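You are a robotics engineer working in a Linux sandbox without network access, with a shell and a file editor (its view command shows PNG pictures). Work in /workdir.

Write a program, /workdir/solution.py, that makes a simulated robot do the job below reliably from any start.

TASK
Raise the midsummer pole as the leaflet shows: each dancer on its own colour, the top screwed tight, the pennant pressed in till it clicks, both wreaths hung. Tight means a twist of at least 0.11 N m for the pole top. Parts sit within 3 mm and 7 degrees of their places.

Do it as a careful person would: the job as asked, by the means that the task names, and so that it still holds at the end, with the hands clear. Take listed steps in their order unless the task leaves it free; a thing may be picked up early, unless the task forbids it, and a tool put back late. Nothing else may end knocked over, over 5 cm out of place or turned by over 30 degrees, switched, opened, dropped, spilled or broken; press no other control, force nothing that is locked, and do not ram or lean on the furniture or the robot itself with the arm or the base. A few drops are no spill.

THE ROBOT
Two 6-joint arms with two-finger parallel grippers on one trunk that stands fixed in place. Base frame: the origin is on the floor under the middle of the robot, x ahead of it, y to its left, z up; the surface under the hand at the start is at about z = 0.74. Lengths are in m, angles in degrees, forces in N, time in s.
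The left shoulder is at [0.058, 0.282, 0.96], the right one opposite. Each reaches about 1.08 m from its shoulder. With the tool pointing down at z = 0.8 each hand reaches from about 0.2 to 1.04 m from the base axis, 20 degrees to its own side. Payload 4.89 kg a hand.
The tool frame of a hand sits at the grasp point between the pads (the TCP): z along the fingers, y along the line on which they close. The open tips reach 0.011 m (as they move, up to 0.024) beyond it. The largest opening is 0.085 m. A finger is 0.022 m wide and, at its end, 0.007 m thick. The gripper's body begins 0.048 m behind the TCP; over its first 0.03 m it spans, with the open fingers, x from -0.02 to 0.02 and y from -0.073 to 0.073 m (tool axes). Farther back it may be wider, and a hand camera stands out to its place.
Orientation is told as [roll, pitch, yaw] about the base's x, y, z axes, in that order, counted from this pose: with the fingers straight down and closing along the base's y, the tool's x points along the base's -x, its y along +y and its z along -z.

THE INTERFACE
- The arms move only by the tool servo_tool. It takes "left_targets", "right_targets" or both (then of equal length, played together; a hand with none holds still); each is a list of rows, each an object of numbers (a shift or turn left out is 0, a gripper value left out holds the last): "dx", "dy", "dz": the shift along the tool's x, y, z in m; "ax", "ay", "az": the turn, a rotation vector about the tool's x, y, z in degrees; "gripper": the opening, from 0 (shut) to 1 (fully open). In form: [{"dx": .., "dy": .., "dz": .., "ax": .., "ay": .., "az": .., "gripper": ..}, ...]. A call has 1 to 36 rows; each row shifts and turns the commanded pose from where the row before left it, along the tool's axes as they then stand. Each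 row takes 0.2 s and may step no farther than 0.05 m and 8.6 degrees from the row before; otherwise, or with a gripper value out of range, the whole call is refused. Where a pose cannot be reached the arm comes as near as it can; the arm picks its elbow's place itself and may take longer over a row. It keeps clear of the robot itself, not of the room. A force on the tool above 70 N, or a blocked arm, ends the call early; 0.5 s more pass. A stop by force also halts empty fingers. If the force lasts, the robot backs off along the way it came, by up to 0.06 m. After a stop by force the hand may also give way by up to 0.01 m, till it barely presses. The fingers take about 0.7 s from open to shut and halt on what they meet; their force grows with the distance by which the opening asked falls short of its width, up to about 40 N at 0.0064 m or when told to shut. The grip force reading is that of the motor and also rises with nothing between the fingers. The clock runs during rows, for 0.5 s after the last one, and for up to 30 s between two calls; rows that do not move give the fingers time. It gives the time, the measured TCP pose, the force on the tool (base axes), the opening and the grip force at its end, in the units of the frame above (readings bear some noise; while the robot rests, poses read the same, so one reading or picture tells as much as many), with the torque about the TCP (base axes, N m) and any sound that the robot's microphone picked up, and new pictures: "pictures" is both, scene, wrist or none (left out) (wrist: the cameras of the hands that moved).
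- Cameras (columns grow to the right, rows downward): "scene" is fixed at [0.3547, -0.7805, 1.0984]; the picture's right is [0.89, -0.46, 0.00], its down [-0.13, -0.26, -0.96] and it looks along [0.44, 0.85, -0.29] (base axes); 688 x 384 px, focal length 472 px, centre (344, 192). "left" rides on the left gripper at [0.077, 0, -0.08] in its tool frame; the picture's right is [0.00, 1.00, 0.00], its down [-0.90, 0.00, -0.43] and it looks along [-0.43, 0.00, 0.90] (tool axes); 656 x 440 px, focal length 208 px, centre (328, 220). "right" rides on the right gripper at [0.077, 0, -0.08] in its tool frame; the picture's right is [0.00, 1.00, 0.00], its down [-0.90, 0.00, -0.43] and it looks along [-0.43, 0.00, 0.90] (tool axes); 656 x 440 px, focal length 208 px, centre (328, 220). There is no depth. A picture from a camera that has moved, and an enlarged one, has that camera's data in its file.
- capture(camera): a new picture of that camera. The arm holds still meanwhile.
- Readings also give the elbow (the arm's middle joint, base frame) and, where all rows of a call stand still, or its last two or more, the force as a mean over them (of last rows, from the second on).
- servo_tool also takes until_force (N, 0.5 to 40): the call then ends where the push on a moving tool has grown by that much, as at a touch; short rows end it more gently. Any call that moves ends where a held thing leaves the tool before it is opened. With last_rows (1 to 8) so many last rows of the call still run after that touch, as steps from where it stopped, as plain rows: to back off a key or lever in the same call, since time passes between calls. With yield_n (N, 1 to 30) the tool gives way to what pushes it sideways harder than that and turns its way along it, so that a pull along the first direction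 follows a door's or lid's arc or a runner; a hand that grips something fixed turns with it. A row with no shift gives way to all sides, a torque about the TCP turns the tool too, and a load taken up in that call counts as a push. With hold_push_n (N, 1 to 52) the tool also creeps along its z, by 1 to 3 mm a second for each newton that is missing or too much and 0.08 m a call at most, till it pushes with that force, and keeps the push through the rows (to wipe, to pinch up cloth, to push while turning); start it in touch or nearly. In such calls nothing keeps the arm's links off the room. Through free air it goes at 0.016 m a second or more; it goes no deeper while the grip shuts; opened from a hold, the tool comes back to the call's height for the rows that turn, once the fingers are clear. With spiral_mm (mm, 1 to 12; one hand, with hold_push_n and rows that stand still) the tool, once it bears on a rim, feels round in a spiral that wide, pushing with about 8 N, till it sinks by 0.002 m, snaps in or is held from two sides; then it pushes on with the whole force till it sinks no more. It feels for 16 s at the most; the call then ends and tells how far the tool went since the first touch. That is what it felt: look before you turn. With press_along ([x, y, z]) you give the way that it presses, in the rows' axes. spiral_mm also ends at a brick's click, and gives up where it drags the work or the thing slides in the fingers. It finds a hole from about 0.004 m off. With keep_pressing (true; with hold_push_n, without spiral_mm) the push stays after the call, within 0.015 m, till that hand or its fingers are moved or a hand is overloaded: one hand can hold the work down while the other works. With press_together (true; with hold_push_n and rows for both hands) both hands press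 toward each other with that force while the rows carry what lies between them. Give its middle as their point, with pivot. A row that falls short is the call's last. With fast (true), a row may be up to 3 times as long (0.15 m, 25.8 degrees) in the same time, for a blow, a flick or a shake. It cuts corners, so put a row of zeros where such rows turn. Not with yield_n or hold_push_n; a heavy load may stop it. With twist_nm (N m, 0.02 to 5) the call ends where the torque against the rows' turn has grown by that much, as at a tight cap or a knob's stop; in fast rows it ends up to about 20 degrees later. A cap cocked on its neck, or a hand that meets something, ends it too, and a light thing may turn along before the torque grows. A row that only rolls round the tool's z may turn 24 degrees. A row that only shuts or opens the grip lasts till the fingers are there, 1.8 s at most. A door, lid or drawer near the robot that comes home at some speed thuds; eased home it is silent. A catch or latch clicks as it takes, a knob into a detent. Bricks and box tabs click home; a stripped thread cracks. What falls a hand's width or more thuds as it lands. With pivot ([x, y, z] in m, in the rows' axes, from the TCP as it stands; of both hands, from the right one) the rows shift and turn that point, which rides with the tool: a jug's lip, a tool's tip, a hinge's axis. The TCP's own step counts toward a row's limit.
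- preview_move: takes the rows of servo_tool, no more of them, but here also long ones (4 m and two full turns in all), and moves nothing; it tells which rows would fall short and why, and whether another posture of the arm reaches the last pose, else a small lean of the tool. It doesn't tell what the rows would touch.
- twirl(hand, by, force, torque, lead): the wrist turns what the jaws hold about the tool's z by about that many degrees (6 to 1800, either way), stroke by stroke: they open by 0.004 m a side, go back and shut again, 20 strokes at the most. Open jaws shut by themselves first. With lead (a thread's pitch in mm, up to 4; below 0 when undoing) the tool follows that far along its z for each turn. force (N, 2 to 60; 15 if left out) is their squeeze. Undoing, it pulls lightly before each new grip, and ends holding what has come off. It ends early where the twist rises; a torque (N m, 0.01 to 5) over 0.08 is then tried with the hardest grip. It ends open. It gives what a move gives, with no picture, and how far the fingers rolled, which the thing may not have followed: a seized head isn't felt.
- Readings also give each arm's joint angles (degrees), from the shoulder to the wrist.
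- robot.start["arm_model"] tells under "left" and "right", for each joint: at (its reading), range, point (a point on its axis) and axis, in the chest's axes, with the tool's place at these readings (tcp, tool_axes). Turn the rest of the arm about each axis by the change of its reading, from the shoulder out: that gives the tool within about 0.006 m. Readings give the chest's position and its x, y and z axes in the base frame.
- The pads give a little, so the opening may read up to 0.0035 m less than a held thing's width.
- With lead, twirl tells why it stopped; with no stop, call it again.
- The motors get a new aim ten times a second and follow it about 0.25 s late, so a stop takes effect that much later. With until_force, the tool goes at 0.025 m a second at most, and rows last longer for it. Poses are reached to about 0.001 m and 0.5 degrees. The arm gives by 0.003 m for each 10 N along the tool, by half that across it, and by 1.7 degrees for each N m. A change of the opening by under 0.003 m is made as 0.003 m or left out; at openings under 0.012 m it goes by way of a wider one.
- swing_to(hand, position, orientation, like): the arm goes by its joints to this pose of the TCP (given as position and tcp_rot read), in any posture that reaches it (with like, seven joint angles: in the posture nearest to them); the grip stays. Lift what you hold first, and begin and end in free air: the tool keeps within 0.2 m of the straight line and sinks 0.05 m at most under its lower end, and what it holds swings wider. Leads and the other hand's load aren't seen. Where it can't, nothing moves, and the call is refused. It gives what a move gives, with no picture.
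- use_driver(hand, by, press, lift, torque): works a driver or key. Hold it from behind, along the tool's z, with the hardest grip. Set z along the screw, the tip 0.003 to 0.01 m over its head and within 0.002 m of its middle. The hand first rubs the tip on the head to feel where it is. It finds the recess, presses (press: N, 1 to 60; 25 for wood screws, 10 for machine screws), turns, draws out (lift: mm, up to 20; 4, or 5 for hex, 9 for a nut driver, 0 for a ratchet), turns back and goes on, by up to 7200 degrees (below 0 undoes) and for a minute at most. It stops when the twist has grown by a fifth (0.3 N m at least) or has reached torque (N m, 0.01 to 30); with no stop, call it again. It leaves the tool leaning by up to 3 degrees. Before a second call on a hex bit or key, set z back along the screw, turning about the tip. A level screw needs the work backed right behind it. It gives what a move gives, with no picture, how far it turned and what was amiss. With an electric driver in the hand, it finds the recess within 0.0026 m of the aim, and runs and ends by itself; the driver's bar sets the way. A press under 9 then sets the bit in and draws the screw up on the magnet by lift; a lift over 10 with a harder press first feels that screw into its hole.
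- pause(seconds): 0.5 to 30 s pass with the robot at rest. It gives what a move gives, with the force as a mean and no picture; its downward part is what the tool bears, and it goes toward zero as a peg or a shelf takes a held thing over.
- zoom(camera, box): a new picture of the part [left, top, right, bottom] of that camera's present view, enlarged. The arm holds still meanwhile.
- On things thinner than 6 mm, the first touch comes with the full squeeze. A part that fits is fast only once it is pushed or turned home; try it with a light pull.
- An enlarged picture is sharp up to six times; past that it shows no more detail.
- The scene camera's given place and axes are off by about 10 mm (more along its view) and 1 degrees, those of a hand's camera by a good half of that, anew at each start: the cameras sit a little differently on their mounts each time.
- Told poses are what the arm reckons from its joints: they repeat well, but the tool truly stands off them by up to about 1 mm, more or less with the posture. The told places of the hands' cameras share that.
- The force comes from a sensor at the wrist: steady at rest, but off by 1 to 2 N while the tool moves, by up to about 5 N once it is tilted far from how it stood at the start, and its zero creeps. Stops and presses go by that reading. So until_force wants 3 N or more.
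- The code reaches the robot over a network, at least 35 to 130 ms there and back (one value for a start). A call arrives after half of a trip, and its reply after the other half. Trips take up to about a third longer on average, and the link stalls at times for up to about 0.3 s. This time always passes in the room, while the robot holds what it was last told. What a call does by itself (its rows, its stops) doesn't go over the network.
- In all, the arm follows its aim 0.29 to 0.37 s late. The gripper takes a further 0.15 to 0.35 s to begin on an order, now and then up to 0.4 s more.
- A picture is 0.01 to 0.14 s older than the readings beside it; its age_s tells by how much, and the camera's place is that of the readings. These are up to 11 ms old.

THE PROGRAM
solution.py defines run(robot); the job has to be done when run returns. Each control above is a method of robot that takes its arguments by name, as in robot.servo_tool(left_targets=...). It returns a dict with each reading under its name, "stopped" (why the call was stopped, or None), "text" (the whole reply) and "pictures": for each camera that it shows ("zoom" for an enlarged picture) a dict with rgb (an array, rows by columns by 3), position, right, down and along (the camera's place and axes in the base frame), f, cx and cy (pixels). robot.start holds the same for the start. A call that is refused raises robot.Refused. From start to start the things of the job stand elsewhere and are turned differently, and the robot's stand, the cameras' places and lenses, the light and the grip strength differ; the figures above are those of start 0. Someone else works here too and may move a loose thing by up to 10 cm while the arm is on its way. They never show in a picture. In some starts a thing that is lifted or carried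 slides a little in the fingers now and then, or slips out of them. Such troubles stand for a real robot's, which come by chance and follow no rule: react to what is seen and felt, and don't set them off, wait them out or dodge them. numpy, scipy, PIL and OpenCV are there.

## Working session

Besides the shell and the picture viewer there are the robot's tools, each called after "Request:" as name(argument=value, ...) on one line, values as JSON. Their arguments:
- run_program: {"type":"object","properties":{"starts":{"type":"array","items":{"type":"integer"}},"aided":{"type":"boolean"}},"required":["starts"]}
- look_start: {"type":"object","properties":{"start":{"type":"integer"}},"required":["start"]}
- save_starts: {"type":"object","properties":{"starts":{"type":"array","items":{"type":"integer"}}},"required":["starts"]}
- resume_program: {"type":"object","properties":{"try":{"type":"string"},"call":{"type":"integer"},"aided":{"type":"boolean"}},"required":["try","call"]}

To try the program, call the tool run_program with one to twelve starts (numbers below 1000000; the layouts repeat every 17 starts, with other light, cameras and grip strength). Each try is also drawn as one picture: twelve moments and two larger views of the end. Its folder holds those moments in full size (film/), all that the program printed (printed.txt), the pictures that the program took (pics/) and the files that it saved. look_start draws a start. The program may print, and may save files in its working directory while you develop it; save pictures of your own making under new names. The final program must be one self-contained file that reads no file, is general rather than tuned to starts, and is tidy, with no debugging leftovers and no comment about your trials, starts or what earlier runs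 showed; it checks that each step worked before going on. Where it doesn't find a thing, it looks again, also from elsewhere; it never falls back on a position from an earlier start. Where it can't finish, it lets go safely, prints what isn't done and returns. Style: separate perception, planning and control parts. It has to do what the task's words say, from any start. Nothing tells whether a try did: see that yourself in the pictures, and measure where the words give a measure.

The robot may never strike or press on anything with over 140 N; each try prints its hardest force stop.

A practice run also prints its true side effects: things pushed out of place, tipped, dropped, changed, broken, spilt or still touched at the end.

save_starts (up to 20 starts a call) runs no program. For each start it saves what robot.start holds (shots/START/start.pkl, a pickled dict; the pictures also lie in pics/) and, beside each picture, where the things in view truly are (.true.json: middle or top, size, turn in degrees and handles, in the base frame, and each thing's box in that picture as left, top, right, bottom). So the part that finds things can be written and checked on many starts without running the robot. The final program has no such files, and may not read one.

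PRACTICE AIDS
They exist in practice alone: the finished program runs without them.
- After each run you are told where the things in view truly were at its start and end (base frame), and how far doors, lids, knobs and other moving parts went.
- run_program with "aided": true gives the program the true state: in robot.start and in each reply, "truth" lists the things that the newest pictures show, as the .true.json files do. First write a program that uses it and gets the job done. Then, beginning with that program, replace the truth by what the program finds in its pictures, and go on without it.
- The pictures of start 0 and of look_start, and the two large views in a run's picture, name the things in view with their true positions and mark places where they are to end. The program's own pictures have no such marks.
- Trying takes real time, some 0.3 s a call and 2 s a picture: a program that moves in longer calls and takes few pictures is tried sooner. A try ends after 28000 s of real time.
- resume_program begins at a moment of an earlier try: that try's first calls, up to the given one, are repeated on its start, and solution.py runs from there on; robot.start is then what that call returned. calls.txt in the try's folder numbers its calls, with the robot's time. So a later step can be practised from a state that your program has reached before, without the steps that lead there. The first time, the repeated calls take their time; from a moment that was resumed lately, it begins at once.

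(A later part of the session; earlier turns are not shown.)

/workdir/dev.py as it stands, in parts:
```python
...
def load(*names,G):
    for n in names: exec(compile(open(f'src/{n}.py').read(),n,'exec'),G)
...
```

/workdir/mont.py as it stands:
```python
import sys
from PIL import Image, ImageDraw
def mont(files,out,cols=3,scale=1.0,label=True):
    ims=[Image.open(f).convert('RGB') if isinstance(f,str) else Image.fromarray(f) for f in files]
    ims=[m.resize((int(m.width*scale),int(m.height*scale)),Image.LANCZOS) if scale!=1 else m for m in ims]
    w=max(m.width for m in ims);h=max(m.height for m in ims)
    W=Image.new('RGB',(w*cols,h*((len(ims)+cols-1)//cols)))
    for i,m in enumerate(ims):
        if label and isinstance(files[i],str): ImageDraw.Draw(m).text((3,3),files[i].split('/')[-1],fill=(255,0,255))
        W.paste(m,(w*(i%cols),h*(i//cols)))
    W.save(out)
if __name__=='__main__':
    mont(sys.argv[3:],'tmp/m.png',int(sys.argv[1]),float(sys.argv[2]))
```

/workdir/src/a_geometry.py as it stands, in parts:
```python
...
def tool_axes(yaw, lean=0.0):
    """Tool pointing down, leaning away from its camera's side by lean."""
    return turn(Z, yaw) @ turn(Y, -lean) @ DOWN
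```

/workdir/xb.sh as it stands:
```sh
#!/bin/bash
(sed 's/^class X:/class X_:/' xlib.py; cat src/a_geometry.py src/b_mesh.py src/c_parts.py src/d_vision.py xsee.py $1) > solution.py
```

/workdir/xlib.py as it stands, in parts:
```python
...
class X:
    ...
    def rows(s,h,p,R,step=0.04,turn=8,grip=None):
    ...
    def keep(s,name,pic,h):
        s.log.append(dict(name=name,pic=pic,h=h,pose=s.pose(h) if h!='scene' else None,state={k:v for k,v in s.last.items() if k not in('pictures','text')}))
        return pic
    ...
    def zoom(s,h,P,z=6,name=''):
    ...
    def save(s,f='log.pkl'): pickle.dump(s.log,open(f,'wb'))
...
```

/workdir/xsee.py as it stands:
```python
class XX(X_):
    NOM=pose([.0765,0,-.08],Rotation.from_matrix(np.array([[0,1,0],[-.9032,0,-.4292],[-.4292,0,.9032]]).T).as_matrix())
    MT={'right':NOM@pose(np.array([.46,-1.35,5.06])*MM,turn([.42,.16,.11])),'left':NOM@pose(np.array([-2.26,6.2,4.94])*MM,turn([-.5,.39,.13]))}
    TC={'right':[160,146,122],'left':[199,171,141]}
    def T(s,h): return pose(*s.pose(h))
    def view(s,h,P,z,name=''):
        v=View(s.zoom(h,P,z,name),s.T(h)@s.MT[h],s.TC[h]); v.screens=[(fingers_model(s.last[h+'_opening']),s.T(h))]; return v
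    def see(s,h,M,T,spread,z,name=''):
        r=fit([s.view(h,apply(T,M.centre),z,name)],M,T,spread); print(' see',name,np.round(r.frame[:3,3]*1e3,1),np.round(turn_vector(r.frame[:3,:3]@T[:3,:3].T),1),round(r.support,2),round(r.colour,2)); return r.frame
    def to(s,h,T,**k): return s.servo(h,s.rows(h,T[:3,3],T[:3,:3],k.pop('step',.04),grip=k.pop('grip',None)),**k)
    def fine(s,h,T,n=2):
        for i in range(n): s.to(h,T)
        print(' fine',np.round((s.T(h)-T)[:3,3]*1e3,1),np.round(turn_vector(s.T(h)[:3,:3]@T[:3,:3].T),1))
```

View /workdir/tmp/m.png

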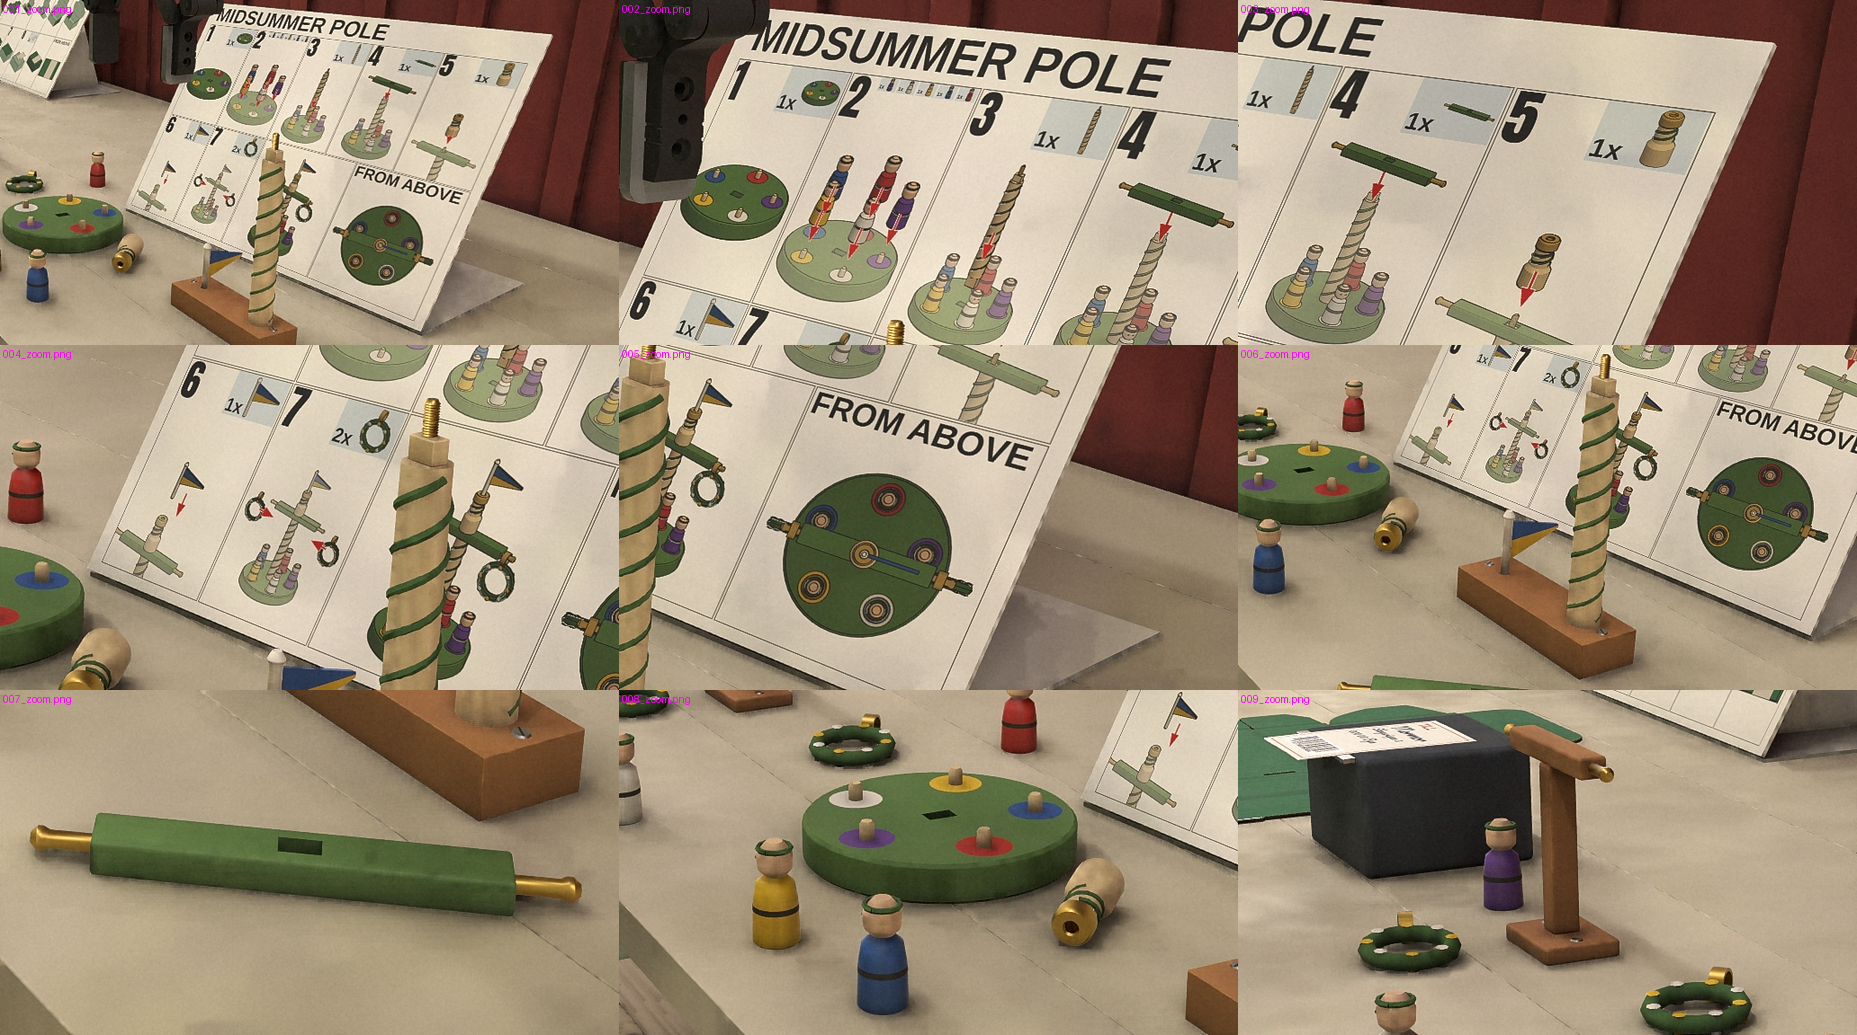

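```bash
cd /workdir && ls runs/011_start0; cut -c1-110 runs/011_start0/calls.txt | tail -52; tail -32 runs/011_start0/printed.txt | cut -c1-150
```

```text
calls.txt
film
film.png
printed.txt
solution.py
55 86.5 s servo_tool
56 88.3 s servo_tool
57 91.0 s servo_tool
58 92.8 s servo_tool
59 93.9 s servo_tool
60 94.8 s servo_tool
61 96.4 s servo_tool
62 98.1 s servo_tool
63 101.7 s servo_tool
64 102.6 s servo_tool
65 104.2 s servo_tool
66 109.1 s servo_tool
67 112.8 s servo_tool
68 114.2 s servo_tool
69 117.6 s servo_tool
70 118.6 s servo_tool
71 120.2 s servo_tool
72 124.7 s servo_tool
73 128.5 s servo_tool
74 129.8 s servo_tool
75 133.2 s servo_tool
76 134.1 s servo_tool
77 135.4 s servo_tool
78 140.4 s servo_tool
79 144.1 s servo_tool
80 145.5 s servo_tool
81 148.8 s servo_tool
82 149.8 s servo_tool
83 151.3 s servo_tool
84 155.4 s servo_tool
85 159.2 s servo_tool
86 160.5 s servo_tool
87 163.9 s servo_tool
88 164.8 s servo_tool
89 166.3 s servo_tool
90 170.1 s servo_tool
91 171.9 s servo_tool
92 173.6 s servo_tool
93 175.3 s servo_tool
94 177.1 s servo_tool
95 178.8 s servo_tool
96 180.5 s servo_tool
97 182.3 s servo_tool
98 184.0 s servo_tool
99 185.8 s servo_tool
100 187.5 s servo_tool
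101 189.2 s servo_tool
102 191.0 s servo_tool
103 192.7 s servo_tool
104 194.5 s servo_tool
105 196.2 s servo_tool
106 198.0 s servo_tool
 fine [ 0.3 -0.3 -0.1] [-0.1 -0.2  0. ]
hold [0.7776, 0.0471, 0.8641] [-0.1, -70.3, -23.9] F [-1.7, 3.7, -4.8] M [-0.41, -0.77, -0.54] w 0.0204 40.0 | []
turn 302 z0.9560 F [-1.4, -0.6, 2.7] Mz 0.01  
turn 452 z0.9556 F [0.0, 0.6, 2.6] Mz 0.0  
turn 602 z0.9551 F [-1.9, -0.4, 2.4] Mz 0.01  
turn 752 z0.9547 F [0.0, 1.0, 0.4] Mz 0.01  
turn 902 z0.9547 F [-2.3, -2.7, 1.4] Mz 0.01  
turn 1052 z0.9542 F [-0.3, 0.5, 0.7] Mz 0.01  
turn 1202 z0.9538 F [0.1, 0.0, 2.6] Mz 0.0  
turn 1352 z0.9533 F [0.2, 0.2, 2.9] Mz 0.0  
turn 1433 z0.9522 F [0.4, -0.4, 0.9] Mz -0.05  ['stopped in row 9 (right hand): the torque grew by the amount']
fine 1439 z0.9522 F [0.0, -0.3, 0.1] Mz 0.01  
fine 1445 z0.9522 F [-0.1, -0.2, 0.5] Mz 0.03  
fine 1451 z0.9521 F [-0.1, -0.3, 0.5] Mz 0.06  
fine 1457 z0.9521 F [0.3, -0.2, 0.4] Mz 0.08  
fine 1463 z0.9521 F [-0.1, -0.5, 0.0] Mz 0.13  
fine 1469 z0.9521 F [0.7, -0.2, 0.2] Mz 0.17  
fine 1475 z0.9521 F [-0.3, -0.4, 0.2] Mz 0.24  
fine 1481 z0.9521 F [-0.2, 0.0, 0.5] Mz 0.27  
fine 1487 z0.9521 F [-0.1, -0.1, 0.3] Mz 0.34  
fine 1493 z0.9521 F [0.5, 0.4, -0.1] Mz 0.32  
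fine 1511 z0.9523 F [-2.1, 0.8, 0.0] Mz 0.44  
fine 1529 z0.9523 F [-1.8, 0.7, 0.3] Mz 0.29  
fine 1547 z0.9524 F [-0.8, 0.5, 0.1] Mz 0.31  
fine 1565 z0.9521 F [-0.1, -0.1, -0.3] Mz 0.47  
fine 1583 z0.9521 F [-1.9, 0.5, 1.2] Mz 0.28  
fine 1601 z0.9521 F [-1.8, -1.2, 0.7] Mz 0.46  
 [0.7782, 0.0474, 0.8639] [-0.2, -70.2, -24.4] F [-0.1, 4.3, -4.9] M [-0.39, -0.79, -0.78] w 0.0204 40.0 | []
```

```bash
cd /workdir && cat > x2.py <<'E'
def run(robot):
    x=XX(robot)
    for st in (0,1):
        tg={}
        for h,y in (('right',(-.33,-.07)[st]),('left',(.19,.47)[st])):
            tg[h]=x.rows(h,[.70,y,1.10],tool_axes(0,16),grip=1)
        n=max(map(len,tg.values()))
        x.last=robot.servo_tool(**{h+'_targets':r+[{}]*(n-len(r)) for h,r in tg.items()},pictures='wrist')
        for h in tg:
            x.keep(f'wide{st}',x.last['pictures'][h],h)
            x.keep(f'zoom{st}',robot.zoom(camera=h,box=[138,15,518,270])['pictures']['zoom'],h)
    x.save()
E
./xb.sh x2.py
```

```text
(no output)
```

Request:
run_program(starts=[0,1,2,3,4,5,6,7,8])

```text
start 0: the program ran to its end; ended at 5 s after 6 calls; force stops 0; side effects: none; picture: runs/012_start0/film.png
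truly, at the start (base frame, m): maypole foot middle [0.788, 0.043, 0.756], turned 178.0 degrees; peg dancer middle [0.921, 0.183, 0.766], turned -146.0 degrees; peg dancer middle [0.676, -0.112, 0.766], turned -149.0 degrees; peg dancer middle [0.662, -0.025, 0.766], turned -141.0 degrees; peg dancer middle [0.651, 0.175, 0.766], turned -129.0 degrees; peg dancer middle [0.813, 0.467, 0.766], turned 96.0 degrees; garlanded pole middle [0.81, -0.29, 0.842], turned -90.0 degrees; crossbar middle [0.714, -0.315, 0.746], turned 142.0 degrees; flower wreath middle [0.731, 0.396, 0.747], turned 165.0 degrees; flower wreath middle [0.826, 0.226, 0.747], turned 134.0 degrees; pole top middle [0.804, -0.08, 0.752], turned -138.0 degrees; pennant middle [0.835, -0.206, 0.777], turned 10.0 degrees; address label middle [0.785, 0.62, 0.815], turned -90.0 degrees; leaflet middle [1.02, -0.125, 0.873], turned -82.0 degrees; label feeder middle [0.811, 0.62, 0.777], turned -90.0 degrees
truly, at the end (base frame, m): maypole foot middle [0.788, 0.043, 0.756], turned 178.0 degrees; peg dancer middle [0.921, 0.183, 0.766], turned -146.0 degrees; peg dancer middle [0.676, -0.112, 0.766], turned -149.0 degrees; peg dancer middle [0.662, -0.025, 0.766], turned -141.0 degrees; peg dancer middle [0.651, 0.175, 0.766], turned -129.0 degrees; peg dancer middle [0.813, 0.467, 0.766], turned 96.0 degrees; garlanded pole middle [0.81, -0.29, 0.842], turned -90.0 degrees; crossbar middle [0.714, -0.315, 0.746], turned 142.0 degrees; flower wreath middle [0.731, 0.396, 0.747], turned 165.0 degrees; flower wreath middle [0.826, 0.226, 0.747], turned 134.0 degrees; pole top middle [0.804, -0.08, 0.752], turned -138.0 degrees; pennant middle [0.835, -0.206, 0.777], turned 10.0 degrees; address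 label middle [0.785, 0.62, 0.815], turned -90.0 degrees; label feeder middle [0.811, 0.62, 0.777], turned -90.0 degrees; leaflet middle [1.02, -0.125, 0.873], turned -82.0 degrees

start 1: the program ran to its end; ended at 6 s after 6 calls; force stops 0; side effects: none; picture: runs/012_start1/film.png
truly, at the start (base frame, m): maypole foot middle [0.885, 0.141, 0.756], turned -146.0 degrees; peg dancer middle [0.714, 0.183, 0.766], turned 116.0 degrees; peg dancer middle [0.714, 0.329, 0.766], turned 60.0 degrees; peg dancer middle [0.888, 0.303, 0.766], turned -59.0 degrees; peg dancer middle [0.655, 0.361, 0.766], turned 90.0 degrees; peg dancer middle [0.787, 0.396, 0.766], turned -56.0 degrees; garlanded pole middle [0.81, -0.19, 0.842], turned -90.0 degrees; crossbar middle [0.715, 0.009, 0.746], turned -119.0 degrees; flower wreath middle [0.678, 0.613, 0.747], turned -170.0 degrees; flower wreath middle [0.862, 0.589, 0.747], turned -54.0 degrees; pole top middle [0.912, -0.022, 0.752], turned 149.0 degrees; pennant middle [0.835, -0.106, 0.777], turned 10.0 degrees; address label middle [0.785, 0.72, 0.815], turned -90.0 degrees
truly, at the end (base frame, m): maypole foot middle [0.885, 0.141, 0.756], turned -146.0 degrees; peg dancer middle [0.714, 0.183, 0.766], turned 116.0 degrees; peg dancer middle [0.714, 0.329, 0.766], turned 60.0 degrees; peg dancer middle [0.888, 0.303, 0.766], turned -59.0 degrees; peg dancer middle [0.655, 0.361, 0.766], turned 90.0 degrees; peg dancer middle [0.787, 0.396, 0.766], turned -56.0 degrees; garlanded pole middle [0.81, -0.19, 0.842], turned -90.0 degrees; crossbar middle [0.715, 0.009, 0.746], turned -119.0 degrees; flower wreath middle [0.678, 0.613, 0.747], turned -170.0 degrees; flower wreath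 middle [0.862, 0.589, 0.747], turned -54.0 degrees; pole top middle [0.912, -0.022, 0.752], turned 149.0 degrees; pennant middle [0.835, -0.106, 0.777], turned 10.0 degrees; address label middle [0.785, 0.72, 0.815], turned -90.0 degrees; label feeder middle [0.811, 0.72, 0.777], turned -90.0 degrees

start 2: the program ran to its end; ended at 5 s after 6 calls; force stops 0; side effects: none; picture: runs/012_start2/film.png
truly, at the start (base frame, m): maypole foot middle [0.881, 0.104, 0.756], turned 149.0 degrees; peg dancer middle [0.917, 0.302, 0.766], turned 43.0 degrees; peg dancer middle [0.665, 0.475, 0.766], turned -153.0 degrees; peg dancer middle [0.764, 0.244, 0.766], turned 74.0 degrees; peg dancer middle [0.877, 0.38, 0.766], turned -81.0 degrees; peg dancer middle [0.714, 0.253, 0.766], turned -20.0 degrees; garlanded pole middle [0.81, -0.24, 0.842], turned -90.0 degrees; crossbar middle [0.708, -0.186, 0.746], turned -53.0 degrees; flower wreath middle [0.668, 0.392, 0.747], turned 33.0 degrees; flower wreath middle [0.793, 0.337, 0.747], turned -115.0 degrees; pole top middle [0.669, 0.065, 0.752], turned 2.0 degrees; pennant middle [0.835, -0.156, 0.777], turned 10.0 degrees
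truly, at the end (base frame, m): maypole foot middle [0.881, 0.104, 0.756], turned 149.0 degrees; peg dancer middle [0.917, 0.302, 0.766], turned 43.0 degrees; peg dancer middle [0.665, 0.475, 0.766], turned -153.0 degrees; peg dancer middle [0.764, 0.244, 0.766], turned 74.0 degrees; peg dancer middle [0.877, 0.38, 0.766], turned -81.0 degrees; peg dancer middle [0.714, 0.253, 0.766], turned -20.0 degrees; garlanded pole middle [0.81, -0.24, 0.842], turned -90.0 degrees; crossbar middle [0.708, -0.186, 0.746], turned -53.0 degrees; flower wreath middle [0.668, 0.392, 0.747], turned 33.0 degrees; flower wreath middle [0.793, 0.337, 0.747], turned -115.0 degrees; pole top middle [0.669, 0.065, 0.752], turned 2.0 degrees; pennant middle [0.835, -0.156, 0.777], turned 10.0 degrees; address label middle [0.785, 0.67, 0.815], turned -90.0 degrees; label feeder middle [0.811, 0.67, 0.777], turned -90.0 degrees

start 3: the program ran to its end; ended at 5 s after 6 calls; force stops 0; side effects: none; picture: runs/012_start3/film.png
truly, at the start (base frame, m): maypole foot middle [0.869, -0.044, 0.756], turned 123.0 degrees; peg dancer middle [0.984, 0.206, 0.766], turned 156.0 degrees; peg dancer middle [0.663, -0.055, 0.766], turned -124.0 degrees; peg dancer middle [0.898, 0.237, 0.766], turned 164.0 degrees; peg dancer middle [0.873, 0.106, 0.766], turned -130.0 degrees; peg dancer middle [0.986, 0.143, 0.766], turned 175.0 degrees; garlanded pole middle [0.81, -0.29, 0.842], turned -90.0 degrees; crossbar middle [0.732, -0.065, 0.746], turned 96.0 degrees; flower wreath middle [0.81, 0.203, 0.747], turned 4.0 degrees; flower wreath middle [0.665, 0.23, 0.747], turned -101.0 degrees; pole top middle [0.923, -0.278, 0.752], turned -20.0 degrees; pennant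 middle [0.835, -0.206, 0.777], turned 10.0 degrees; address label middle [0.785, 0.62, 0.815], turned -90.0 degrees; label feeder middle [0.811, 0.62, 0.777], turned -90.0 degrees
truly, at the end (base frame, m): maypole foot middle [0.869, -0.044, 0.756], turned 123.0 degrees; peg dancer middle [0.984, 0.206, 0.766], turned 156.0 degrees; peg dancer middle [0.663, -0.055, 0.766], turned -124.0 degrees; peg dancer middle [0.898, 0.237, 0.766], turned 164.0 degrees; peg dancer middle [0.873, 0.106, 0.766], turned -130.0 degrees; peg dancer middle [0.986, 0.143, 0.766], turned 175.0 degrees; garlanded pole middle [0.81, -0.29, 0.842], turned -90.0 degrees; crossbar middle [0.732, -0.065, 0.746], turned 96.0 degrees; flower wreath middle [0.81, 0.203, 0.747], turned 4.0 degrees; flower wreath middle [0.665, 0.23, 0.747], turned -101.0 degrees; pole top middle [0.923, -0.278, 0.752], turned -20.0 degrees; pennant middle [0.835, -0.206, 0.777], turned 10.0 degrees; address label middle [0.785, 0.62, 0.815], turned -90.0 degrees; label feeder middle [0.811, 0.62, 0.777], turned -90.0 degrees

start 4: the program ran to its end; ended at 5 s after 6 calls; force stops 0; side effects: none; picture: runs/012_start4/film.png
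truly, at the start (base frame, m): maypole foot middle [0.9, -0.036, 0.756], turned 128.0 degrees; peg dancer middle [0.792, -0.198, 0.766], turned 117.0 degrees; peg dancer middle [0.813, 0.112, 0.766], turned -83.0 degrees; peg dancer middle [0.75, 0.003, 0.766], turned 134.0 degrees; peg dancer middle [0.726, -0.13, 0.766], turned 4.0 degrees; peg dancer middle [0.791, 0.213, 0.766], turned -37.0 degrees; garlanded pole middle [0.81, -0.34, 0.842], turned -90.0 degrees; crossbar middle [0.697, -0.255, 0.746], turned -97.0 degrees; flower wreath middle [0.965, 0.239, 0.747], turned -94.0 degrees; flower wreath middle [0.67, 0.008, 0.747], turned -94.0 degrees; pole top middle [0.877, -0.377, 0.752], turned 46.0 degrees; pennant middle [0.835, -0.256, 0.777], turned 10.0 degrees
truly, at the end (base frame, m): maypole foot middle [0.9, -0.036, 0.756], turned 128.0 degrees; peg dancer middle [0.792, -0.198, 0.766], turned 117.0 degrees; peg dancer middle [0.813, 0.112, 0.766], turned -83.0 degrees; peg dancer middle [0.75, 0.003, 0.766], turned 134.0 degrees; peg dancer middle [0.726, -0.13, 0.766], turned 4.0 degrees; peg dancer middle [0.791, 0.213, 0.766], turned -37.0 degrees; garlanded pole middle [0.81, -0.34, 0.842], turned -90.0 degrees; crossbar middle [0.697, -0.255, 0.746], turned -97.0 degrees; flower wreath middle [0.965, 0.239, 0.747], turned -94.0 degrees; flower wreath middle [0.67, 0.008, 0.747], turned -94.0 degrees; pole top middle [0.877, -0.377, 0.752], turned 46.0 degrees; pennant middle [0.835, -0.256, 0.777], turned 10.0 degrees; address label middle [0.785, 0.57, 0.815], turned -90.0 degrees; label feeder middle [0.811, 0.57, 0.777], turned -90.0 degrees; green mailer right inner wall middle [0.768, 0.729, 0.741], turned to 0.0 degrees (shut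 90.0, open 0.0)
truly, parts that move: green mailer right inner wall turns from 90 (shut) to 0 (open) degrees: 0 at the start, 0 to 0 on the way, 0 at the end

start 5: the program ran to its end; ended at 6 s after 6 calls; force stops 0; side effects: none; picture: runs/012_start5/film.png
truly, at the start (base frame, m): maypole foot middle [0.721, 0.093, 0.756], turned -88.0 degrees; peg dancer middle [0.945, 0.422, 0.766], turned -80.0 degrees; peg dancer middle [0.939, 0.34, 0.766], turned -169.0 degrees; peg dancer middle [1.009, 0.253, 0.766], turned 142.0 degrees; peg dancer middle [0.927, 0.235, 0.766], turned -64.0 degrees; peg dancer middle [0.874, 0.174, 0.766], turned 24.0 degrees; garlanded pole middle [0.81, -0.29, 0.842], turned -90.0 degrees; crossbar middle [0.81, -0.389, 0.746], turned -14.0 degrees; flower wreath middle [0.762, 0.502, 0.747], turned -100.0 degrees; flower wreath middle [0.832, -0.036, 0.747], turned 178.0 degrees; pole top middle [0.688, -0.201, 0.752], turned 10.0 degrees; pennant middle [0.835, -0.206, 0.777], turned 10.0 degrees; address label middle [0.785, 0.62, 0.815], turned -90.0 degrees
truly, at the end (base frame, m): maypole foot middle [0.721, 0.093, 0.756], turned -88.0 degrees; peg dancer middle [0.945, 0.422, 0.766], turned -80.0 degrees; peg dancer middle [0.939, 0.34, 0.766], turned -169.0 degrees; peg dancer middle [1.009, 0.253, 0.766], turned 142.0 degrees; peg dancer middle [0.927, 0.235, 0.766], turned -64.0 degrees; peg dancer middle [0.874, 0.174, 0.766], turned 24.0 degrees; garlanded pole middle [0.81, -0.29, 0.842], turned -90.0 degrees; crossbar middle [0.81, -0.389, 0.746], turned -14.0 degrees; flower wreath middle [0.762, 0.502, 0.747], turned -100.0 degrees; flower wreath middle [0.832, -0.036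, 0.747], turned 178.0 degrees; pole top middle [0.688, -0.201, 0.752], turned 10.0 degrees; pennant middle [0.835, -0.206, 0.777], turned 10.0 degrees; address label middle [0.785, 0.62, 0.815], turned -90.0 degrees; label feeder middle [0.811, 0.62, 0.777], turned -90.0 degrees; leaflet middle [1.036, -0.126, 0.873], turned -98.0 degrees

start 6: the program ran to its end; ended at 6 s after 6 calls; force stops 0; side effects: none; picture: runs/012_start6/film.png
truly, at the start (base frame, m): maypole foot middle [0.903, 0.016, 0.756], turned 21.0 degrees; peg dancer middle [0.666, -0.028, 0.766], turned -61.0 degrees; peg dancer middle [0.654, 0.19, 0.766], turned -23.0 degrees; peg dancer middle [0.872, 0.461, 0.766], turned -155.0 degrees; peg dancer middle [0.766, 0.269, 0.766], turned 174.0 degrees; peg dancer middle [0.678, 0.363, 0.766], turned -86.0 degrees; garlanded pole middle [0.81, -0.19, 0.842], turned -90.0 degrees; crossbar middle [0.776, 0.167, 0.746], turned 162.0 degrees; flower wreath middle [0.66, 0.271, 0.747], turned 122.0 degrees; flower wreath middle [0.957, 0.262, 0.747], turned 169.0 degrees; pole top middle [0.882, -0.222, 0.752], turned 56.0 degrees; pennant middle [0.835, -0.106, 0.777], turned 10.0 degrees
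truly, at the end (base frame, m): maypole foot middle [0.903, 0.016, 0.756], turned 21.0 degrees; peg dancer middle [0.666, -0.028, 0.766], turned -61.0 degrees; peg dancer middle [0.654, 0.19, 0.766], turned -23.0 degrees; peg dancer middle [0.872, 0.461, 0.766], turned -155.0 degrees; peg dancer middle [0.766, 0.269, 0.766], turned 174.0 degrees; peg dancer middle [0.678, 0.363, 0.766], turned -86.0 degrees; garlanded pole middle [0.81, -0.19, 0.842], turned -90.0 degrees; crossbar middle [0.776, 0.167, 0.746], turned 162.0 degrees; flower wreath middle [0.66, 0.271, 0.747], turned 122.0 degrees; flower wreath middle [0.957, 0.262, 0.747], turned 169.0 degrees; pole top middle [0.882, -0.222, 0.752], turned 56.0 degrees; pennant middle [0.835, -0.106, 0.777], turned 10.0 degrees; address label middle [0.785, 0.72, 0.815], turned -90.0 degrees; label feeder middle [0.811, 0.72, 0.777], turned -90.0 degrees

start 7: the program ran to its end; ended at 5 s after 6 calls; force stops 0; side effects: none; picture: runs/012_start7/film.png
truly, at the start (base frame, m): maypole foot middle [0.882, 0.055, 0.756], turned -38.0 degrees; peg dancer middle [0.949, 0.22, 0.766], turned 19.0 degrees; peg dancer middle [0.679, 0.259, 0.766], turned -8.0 degrees; peg dancer middle [0.675, 0.073, 0.766], turned -92.0 degrees; peg dancer middle [0.799, 0.288, 0.766], turned -21.0 degrees; peg dancer middle [0.835, -0.102, 0.766], turned 5.0 degrees; garlanded pole middle [0.81, -0.29, 0.842], turned -90.0 degrees; crossbar middle [0.684, -0.186, 0.746], turned -46.0 degrees; flower wreath middle [0.938, 0.375, 0.747], turned 25.0 degrees; flower wreath middle [0.878, 0.213, 0.747], turned 96.0 degrees; pole top middle [0.968, -0.262, 0.752], turned 88.0 degrees; pennant middle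 [0.835, -0.206, 0.777], turned 10.0 degrees
truly, at the end (base frame, m): maypole foot middle [0.882, 0.055, 0.756], turned -38.0 degrees; peg dancer middle [0.949, 0.22, 0.766], turned 19.0 degrees; peg dancer middle [0.679, 0.259, 0.766], turned -8.0 degrees; peg dancer middle [0.675, 0.073, 0.766], turned -92.0 degrees; peg dancer middle [0.799, 0.288, 0.766], turned -21.0 degrees; peg dancer middle [0.835, -0.102, 0.766], turned 5.0 degrees; garlanded pole middle [0.81, -0.29, 0.842], turned -90.0 degrees; crossbar middle [0.684, -0.186, 0.746], turned -46.0 degrees; flower wreath middle [0.938, 0.375, 0.747], turned 25.0 degrees; flower wreath middle [0.878, 0.213, 0.747], turned 96.0 degrees; pole top middle [0.968, -0.262, 0.752], turned 88.0 degrees; pennant middle [0.835, -0.206, 0.777], turned 10.0 degrees; address label middle [0.785, 0.62, 0.815], turned -90.0 degrees; label feeder middle [0.811, 0.62, 0.777], turned -90.0 degrees

start 8: the program ran to its end; ended at 6 s after 6 calls; force stops 0; side effects: none; picture: runs/012_start8/film.png
truly, at the start (base frame, m): maypole foot middle [0.733, -0.007, 0.756], turned -19.0 degrees; peg dancer middle [0.71, 0.157, 0.766], turned 6.0 degrees; peg dancer middle [0.979, -0.025, 0.766], turned -51.0 degrees; peg dancer middle [0.868, 0.315, 0.766], turned 160.0 degrees; peg dancer middle [0.88, 0.116, 0.766], turned -111.0 degrees; peg dancer middle [1.019, 0.322, 0.766], turned -10.0 degrees; garlanded pole middle [0.81, -0.29, 0.842], turned -90.0 degrees; crossbar middle [0.72, -0.255, 0.746], turned 97.0 degrees; flower wreath middle [0.852, 0.408, 0.751], turned 152.0 degrees; flower wreath middle [0.734, 0.351, 0.747], turned 116.0 degrees; pole top middle [0.914, -0.075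, 0.752], turned 19.0 degrees; pennant middle [0.835, -0.206, 0.777], turned 10.0 degrees; address label middle [0.785, 0.62, 0.815], turned -90.0 degrees
truly, at the end (base frame, m): maypole foot middle [0.733, -0.007, 0.756], turned -19.0 degrees; peg dancer middle [0.71, 0.157, 0.766], turned 6.0 degrees; peg dancer middle [0.979, -0.025, 0.766], turned -51.0 degrees; peg dancer middle [0.868, 0.315, 0.766], turned 160.0 degrees; peg dancer middle [0.88, 0.116, 0.766], turned -111.0 degrees; peg dancer middle [1.019, 0.322, 0.766], turned -10.0 degrees; garlanded pole middle [0.81, -0.29, 0.842], turned -90.0 degrees; crossbar middle [0.72, -0.255, 0.746], turned 97.0 degrees; flower wreath middle [0.852, 0.408, 0.751], turned 152.0 degrees; flower wreath middle [0.734, 0.351, 0.747], turned 116.0 degrees; pole top middle [0.914, -0.075, 0.752], turned 19.0 degrees; pennant middle [0.835, -0.206, 0.777], turned 10.0 degrees; address label middle [0.785, 0.62, 0.815], turned -90.0 degrees; label feeder middle [0.811, 0.62, 0.777], turned -90.0 degrees
```

```bash
ls /workdir/runs
```

```text
002_start0
003_start0
004_start0
005_start0
006_start0
007_start0
008_start0
009_start0
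010_start0
011_start0
012_start0
012_start1
012_start2
012_start3
012_start4
012_start5
012_start6
012_start7
012_start8
```

```bash
cd /workdir && stat -c '%y %n' runs/012_start*/printed.txt runs/012_start*/solution.py runs/012_start*/pics/000_scene.png | cut -c12-19,36- | sort | head -30; python3 - <<'E'
import pickle
from mont import mont
ims=[]
for s in (4,8):
    L=pickle.load(open(f'runs/012_start{s}/log.pkl','rb'))
    z=[e for e in L if e['name'].startswith('zoom')]
    z.sort(key=lambda e:e['pose'][0][1])
    ims+=[e['pic']['rgb'] for e in z]; print(z[0]['pic']['rgb'].shape,z[0]['pic']['f'],z[0]['pic']['cx'],z[0]['pic']['cy'])
mont(ims,'tmp/m.png',4,.72)
E
```

```text
00:00:00 runs/012_start0/pics/000_scene.png
00:00:00 runs/012_start1/pics/000_scene.png
00:00:00 runs/012_start2/pics/000_scene.png
00:00:00 runs/012_start3/pics/000_scene.png
00:00:00 runs/012_start4/pics/000_scene.png
00:00:00 runs/012_start5/pics/000_scene.png
00:00:00 runs/012_start6/pics/000_scene.png
00:00:00 runs/012_start7/pics/000_scene.png
00:00:00 runs/012_start8/pics/000_scene.png
07:48:51 runs/012_start0/solution.py
07:48:52 runs/012_start0/printed.txt
07:48:52 runs/012_start5/solution.py
07:48:53 runs/012_start5/printed.txt
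07:48:53 runs/012_start6/printed.txt
07:48:53 runs/012_start6/solution.py
07:48:53 runs/012_start8/printed.txt
07:48:53 runs/012_start8/solution.py
07:49:23 runs/012_start4/solution.py
07:49:24 runs/012_start4/printed.txt
07:49:25 runs/012_start2/printed.txt
07:49:25 runs/012_start2/solution.py
07:49:25 runs/012_start3/printed.txt
07:49:25 runs/012_start3/solution.py
07:49:27 runs/012_start1/solution.py
07:49:28 runs/012_start1/printed.txt
07:49:52 runs/012_start7/solution.py
07:49:53 runs/012_start7/printed.txt
(440, 656, 3) 358.0 328.0 353.7
(440, 656, 3) 358.0 328.0 353.7
```

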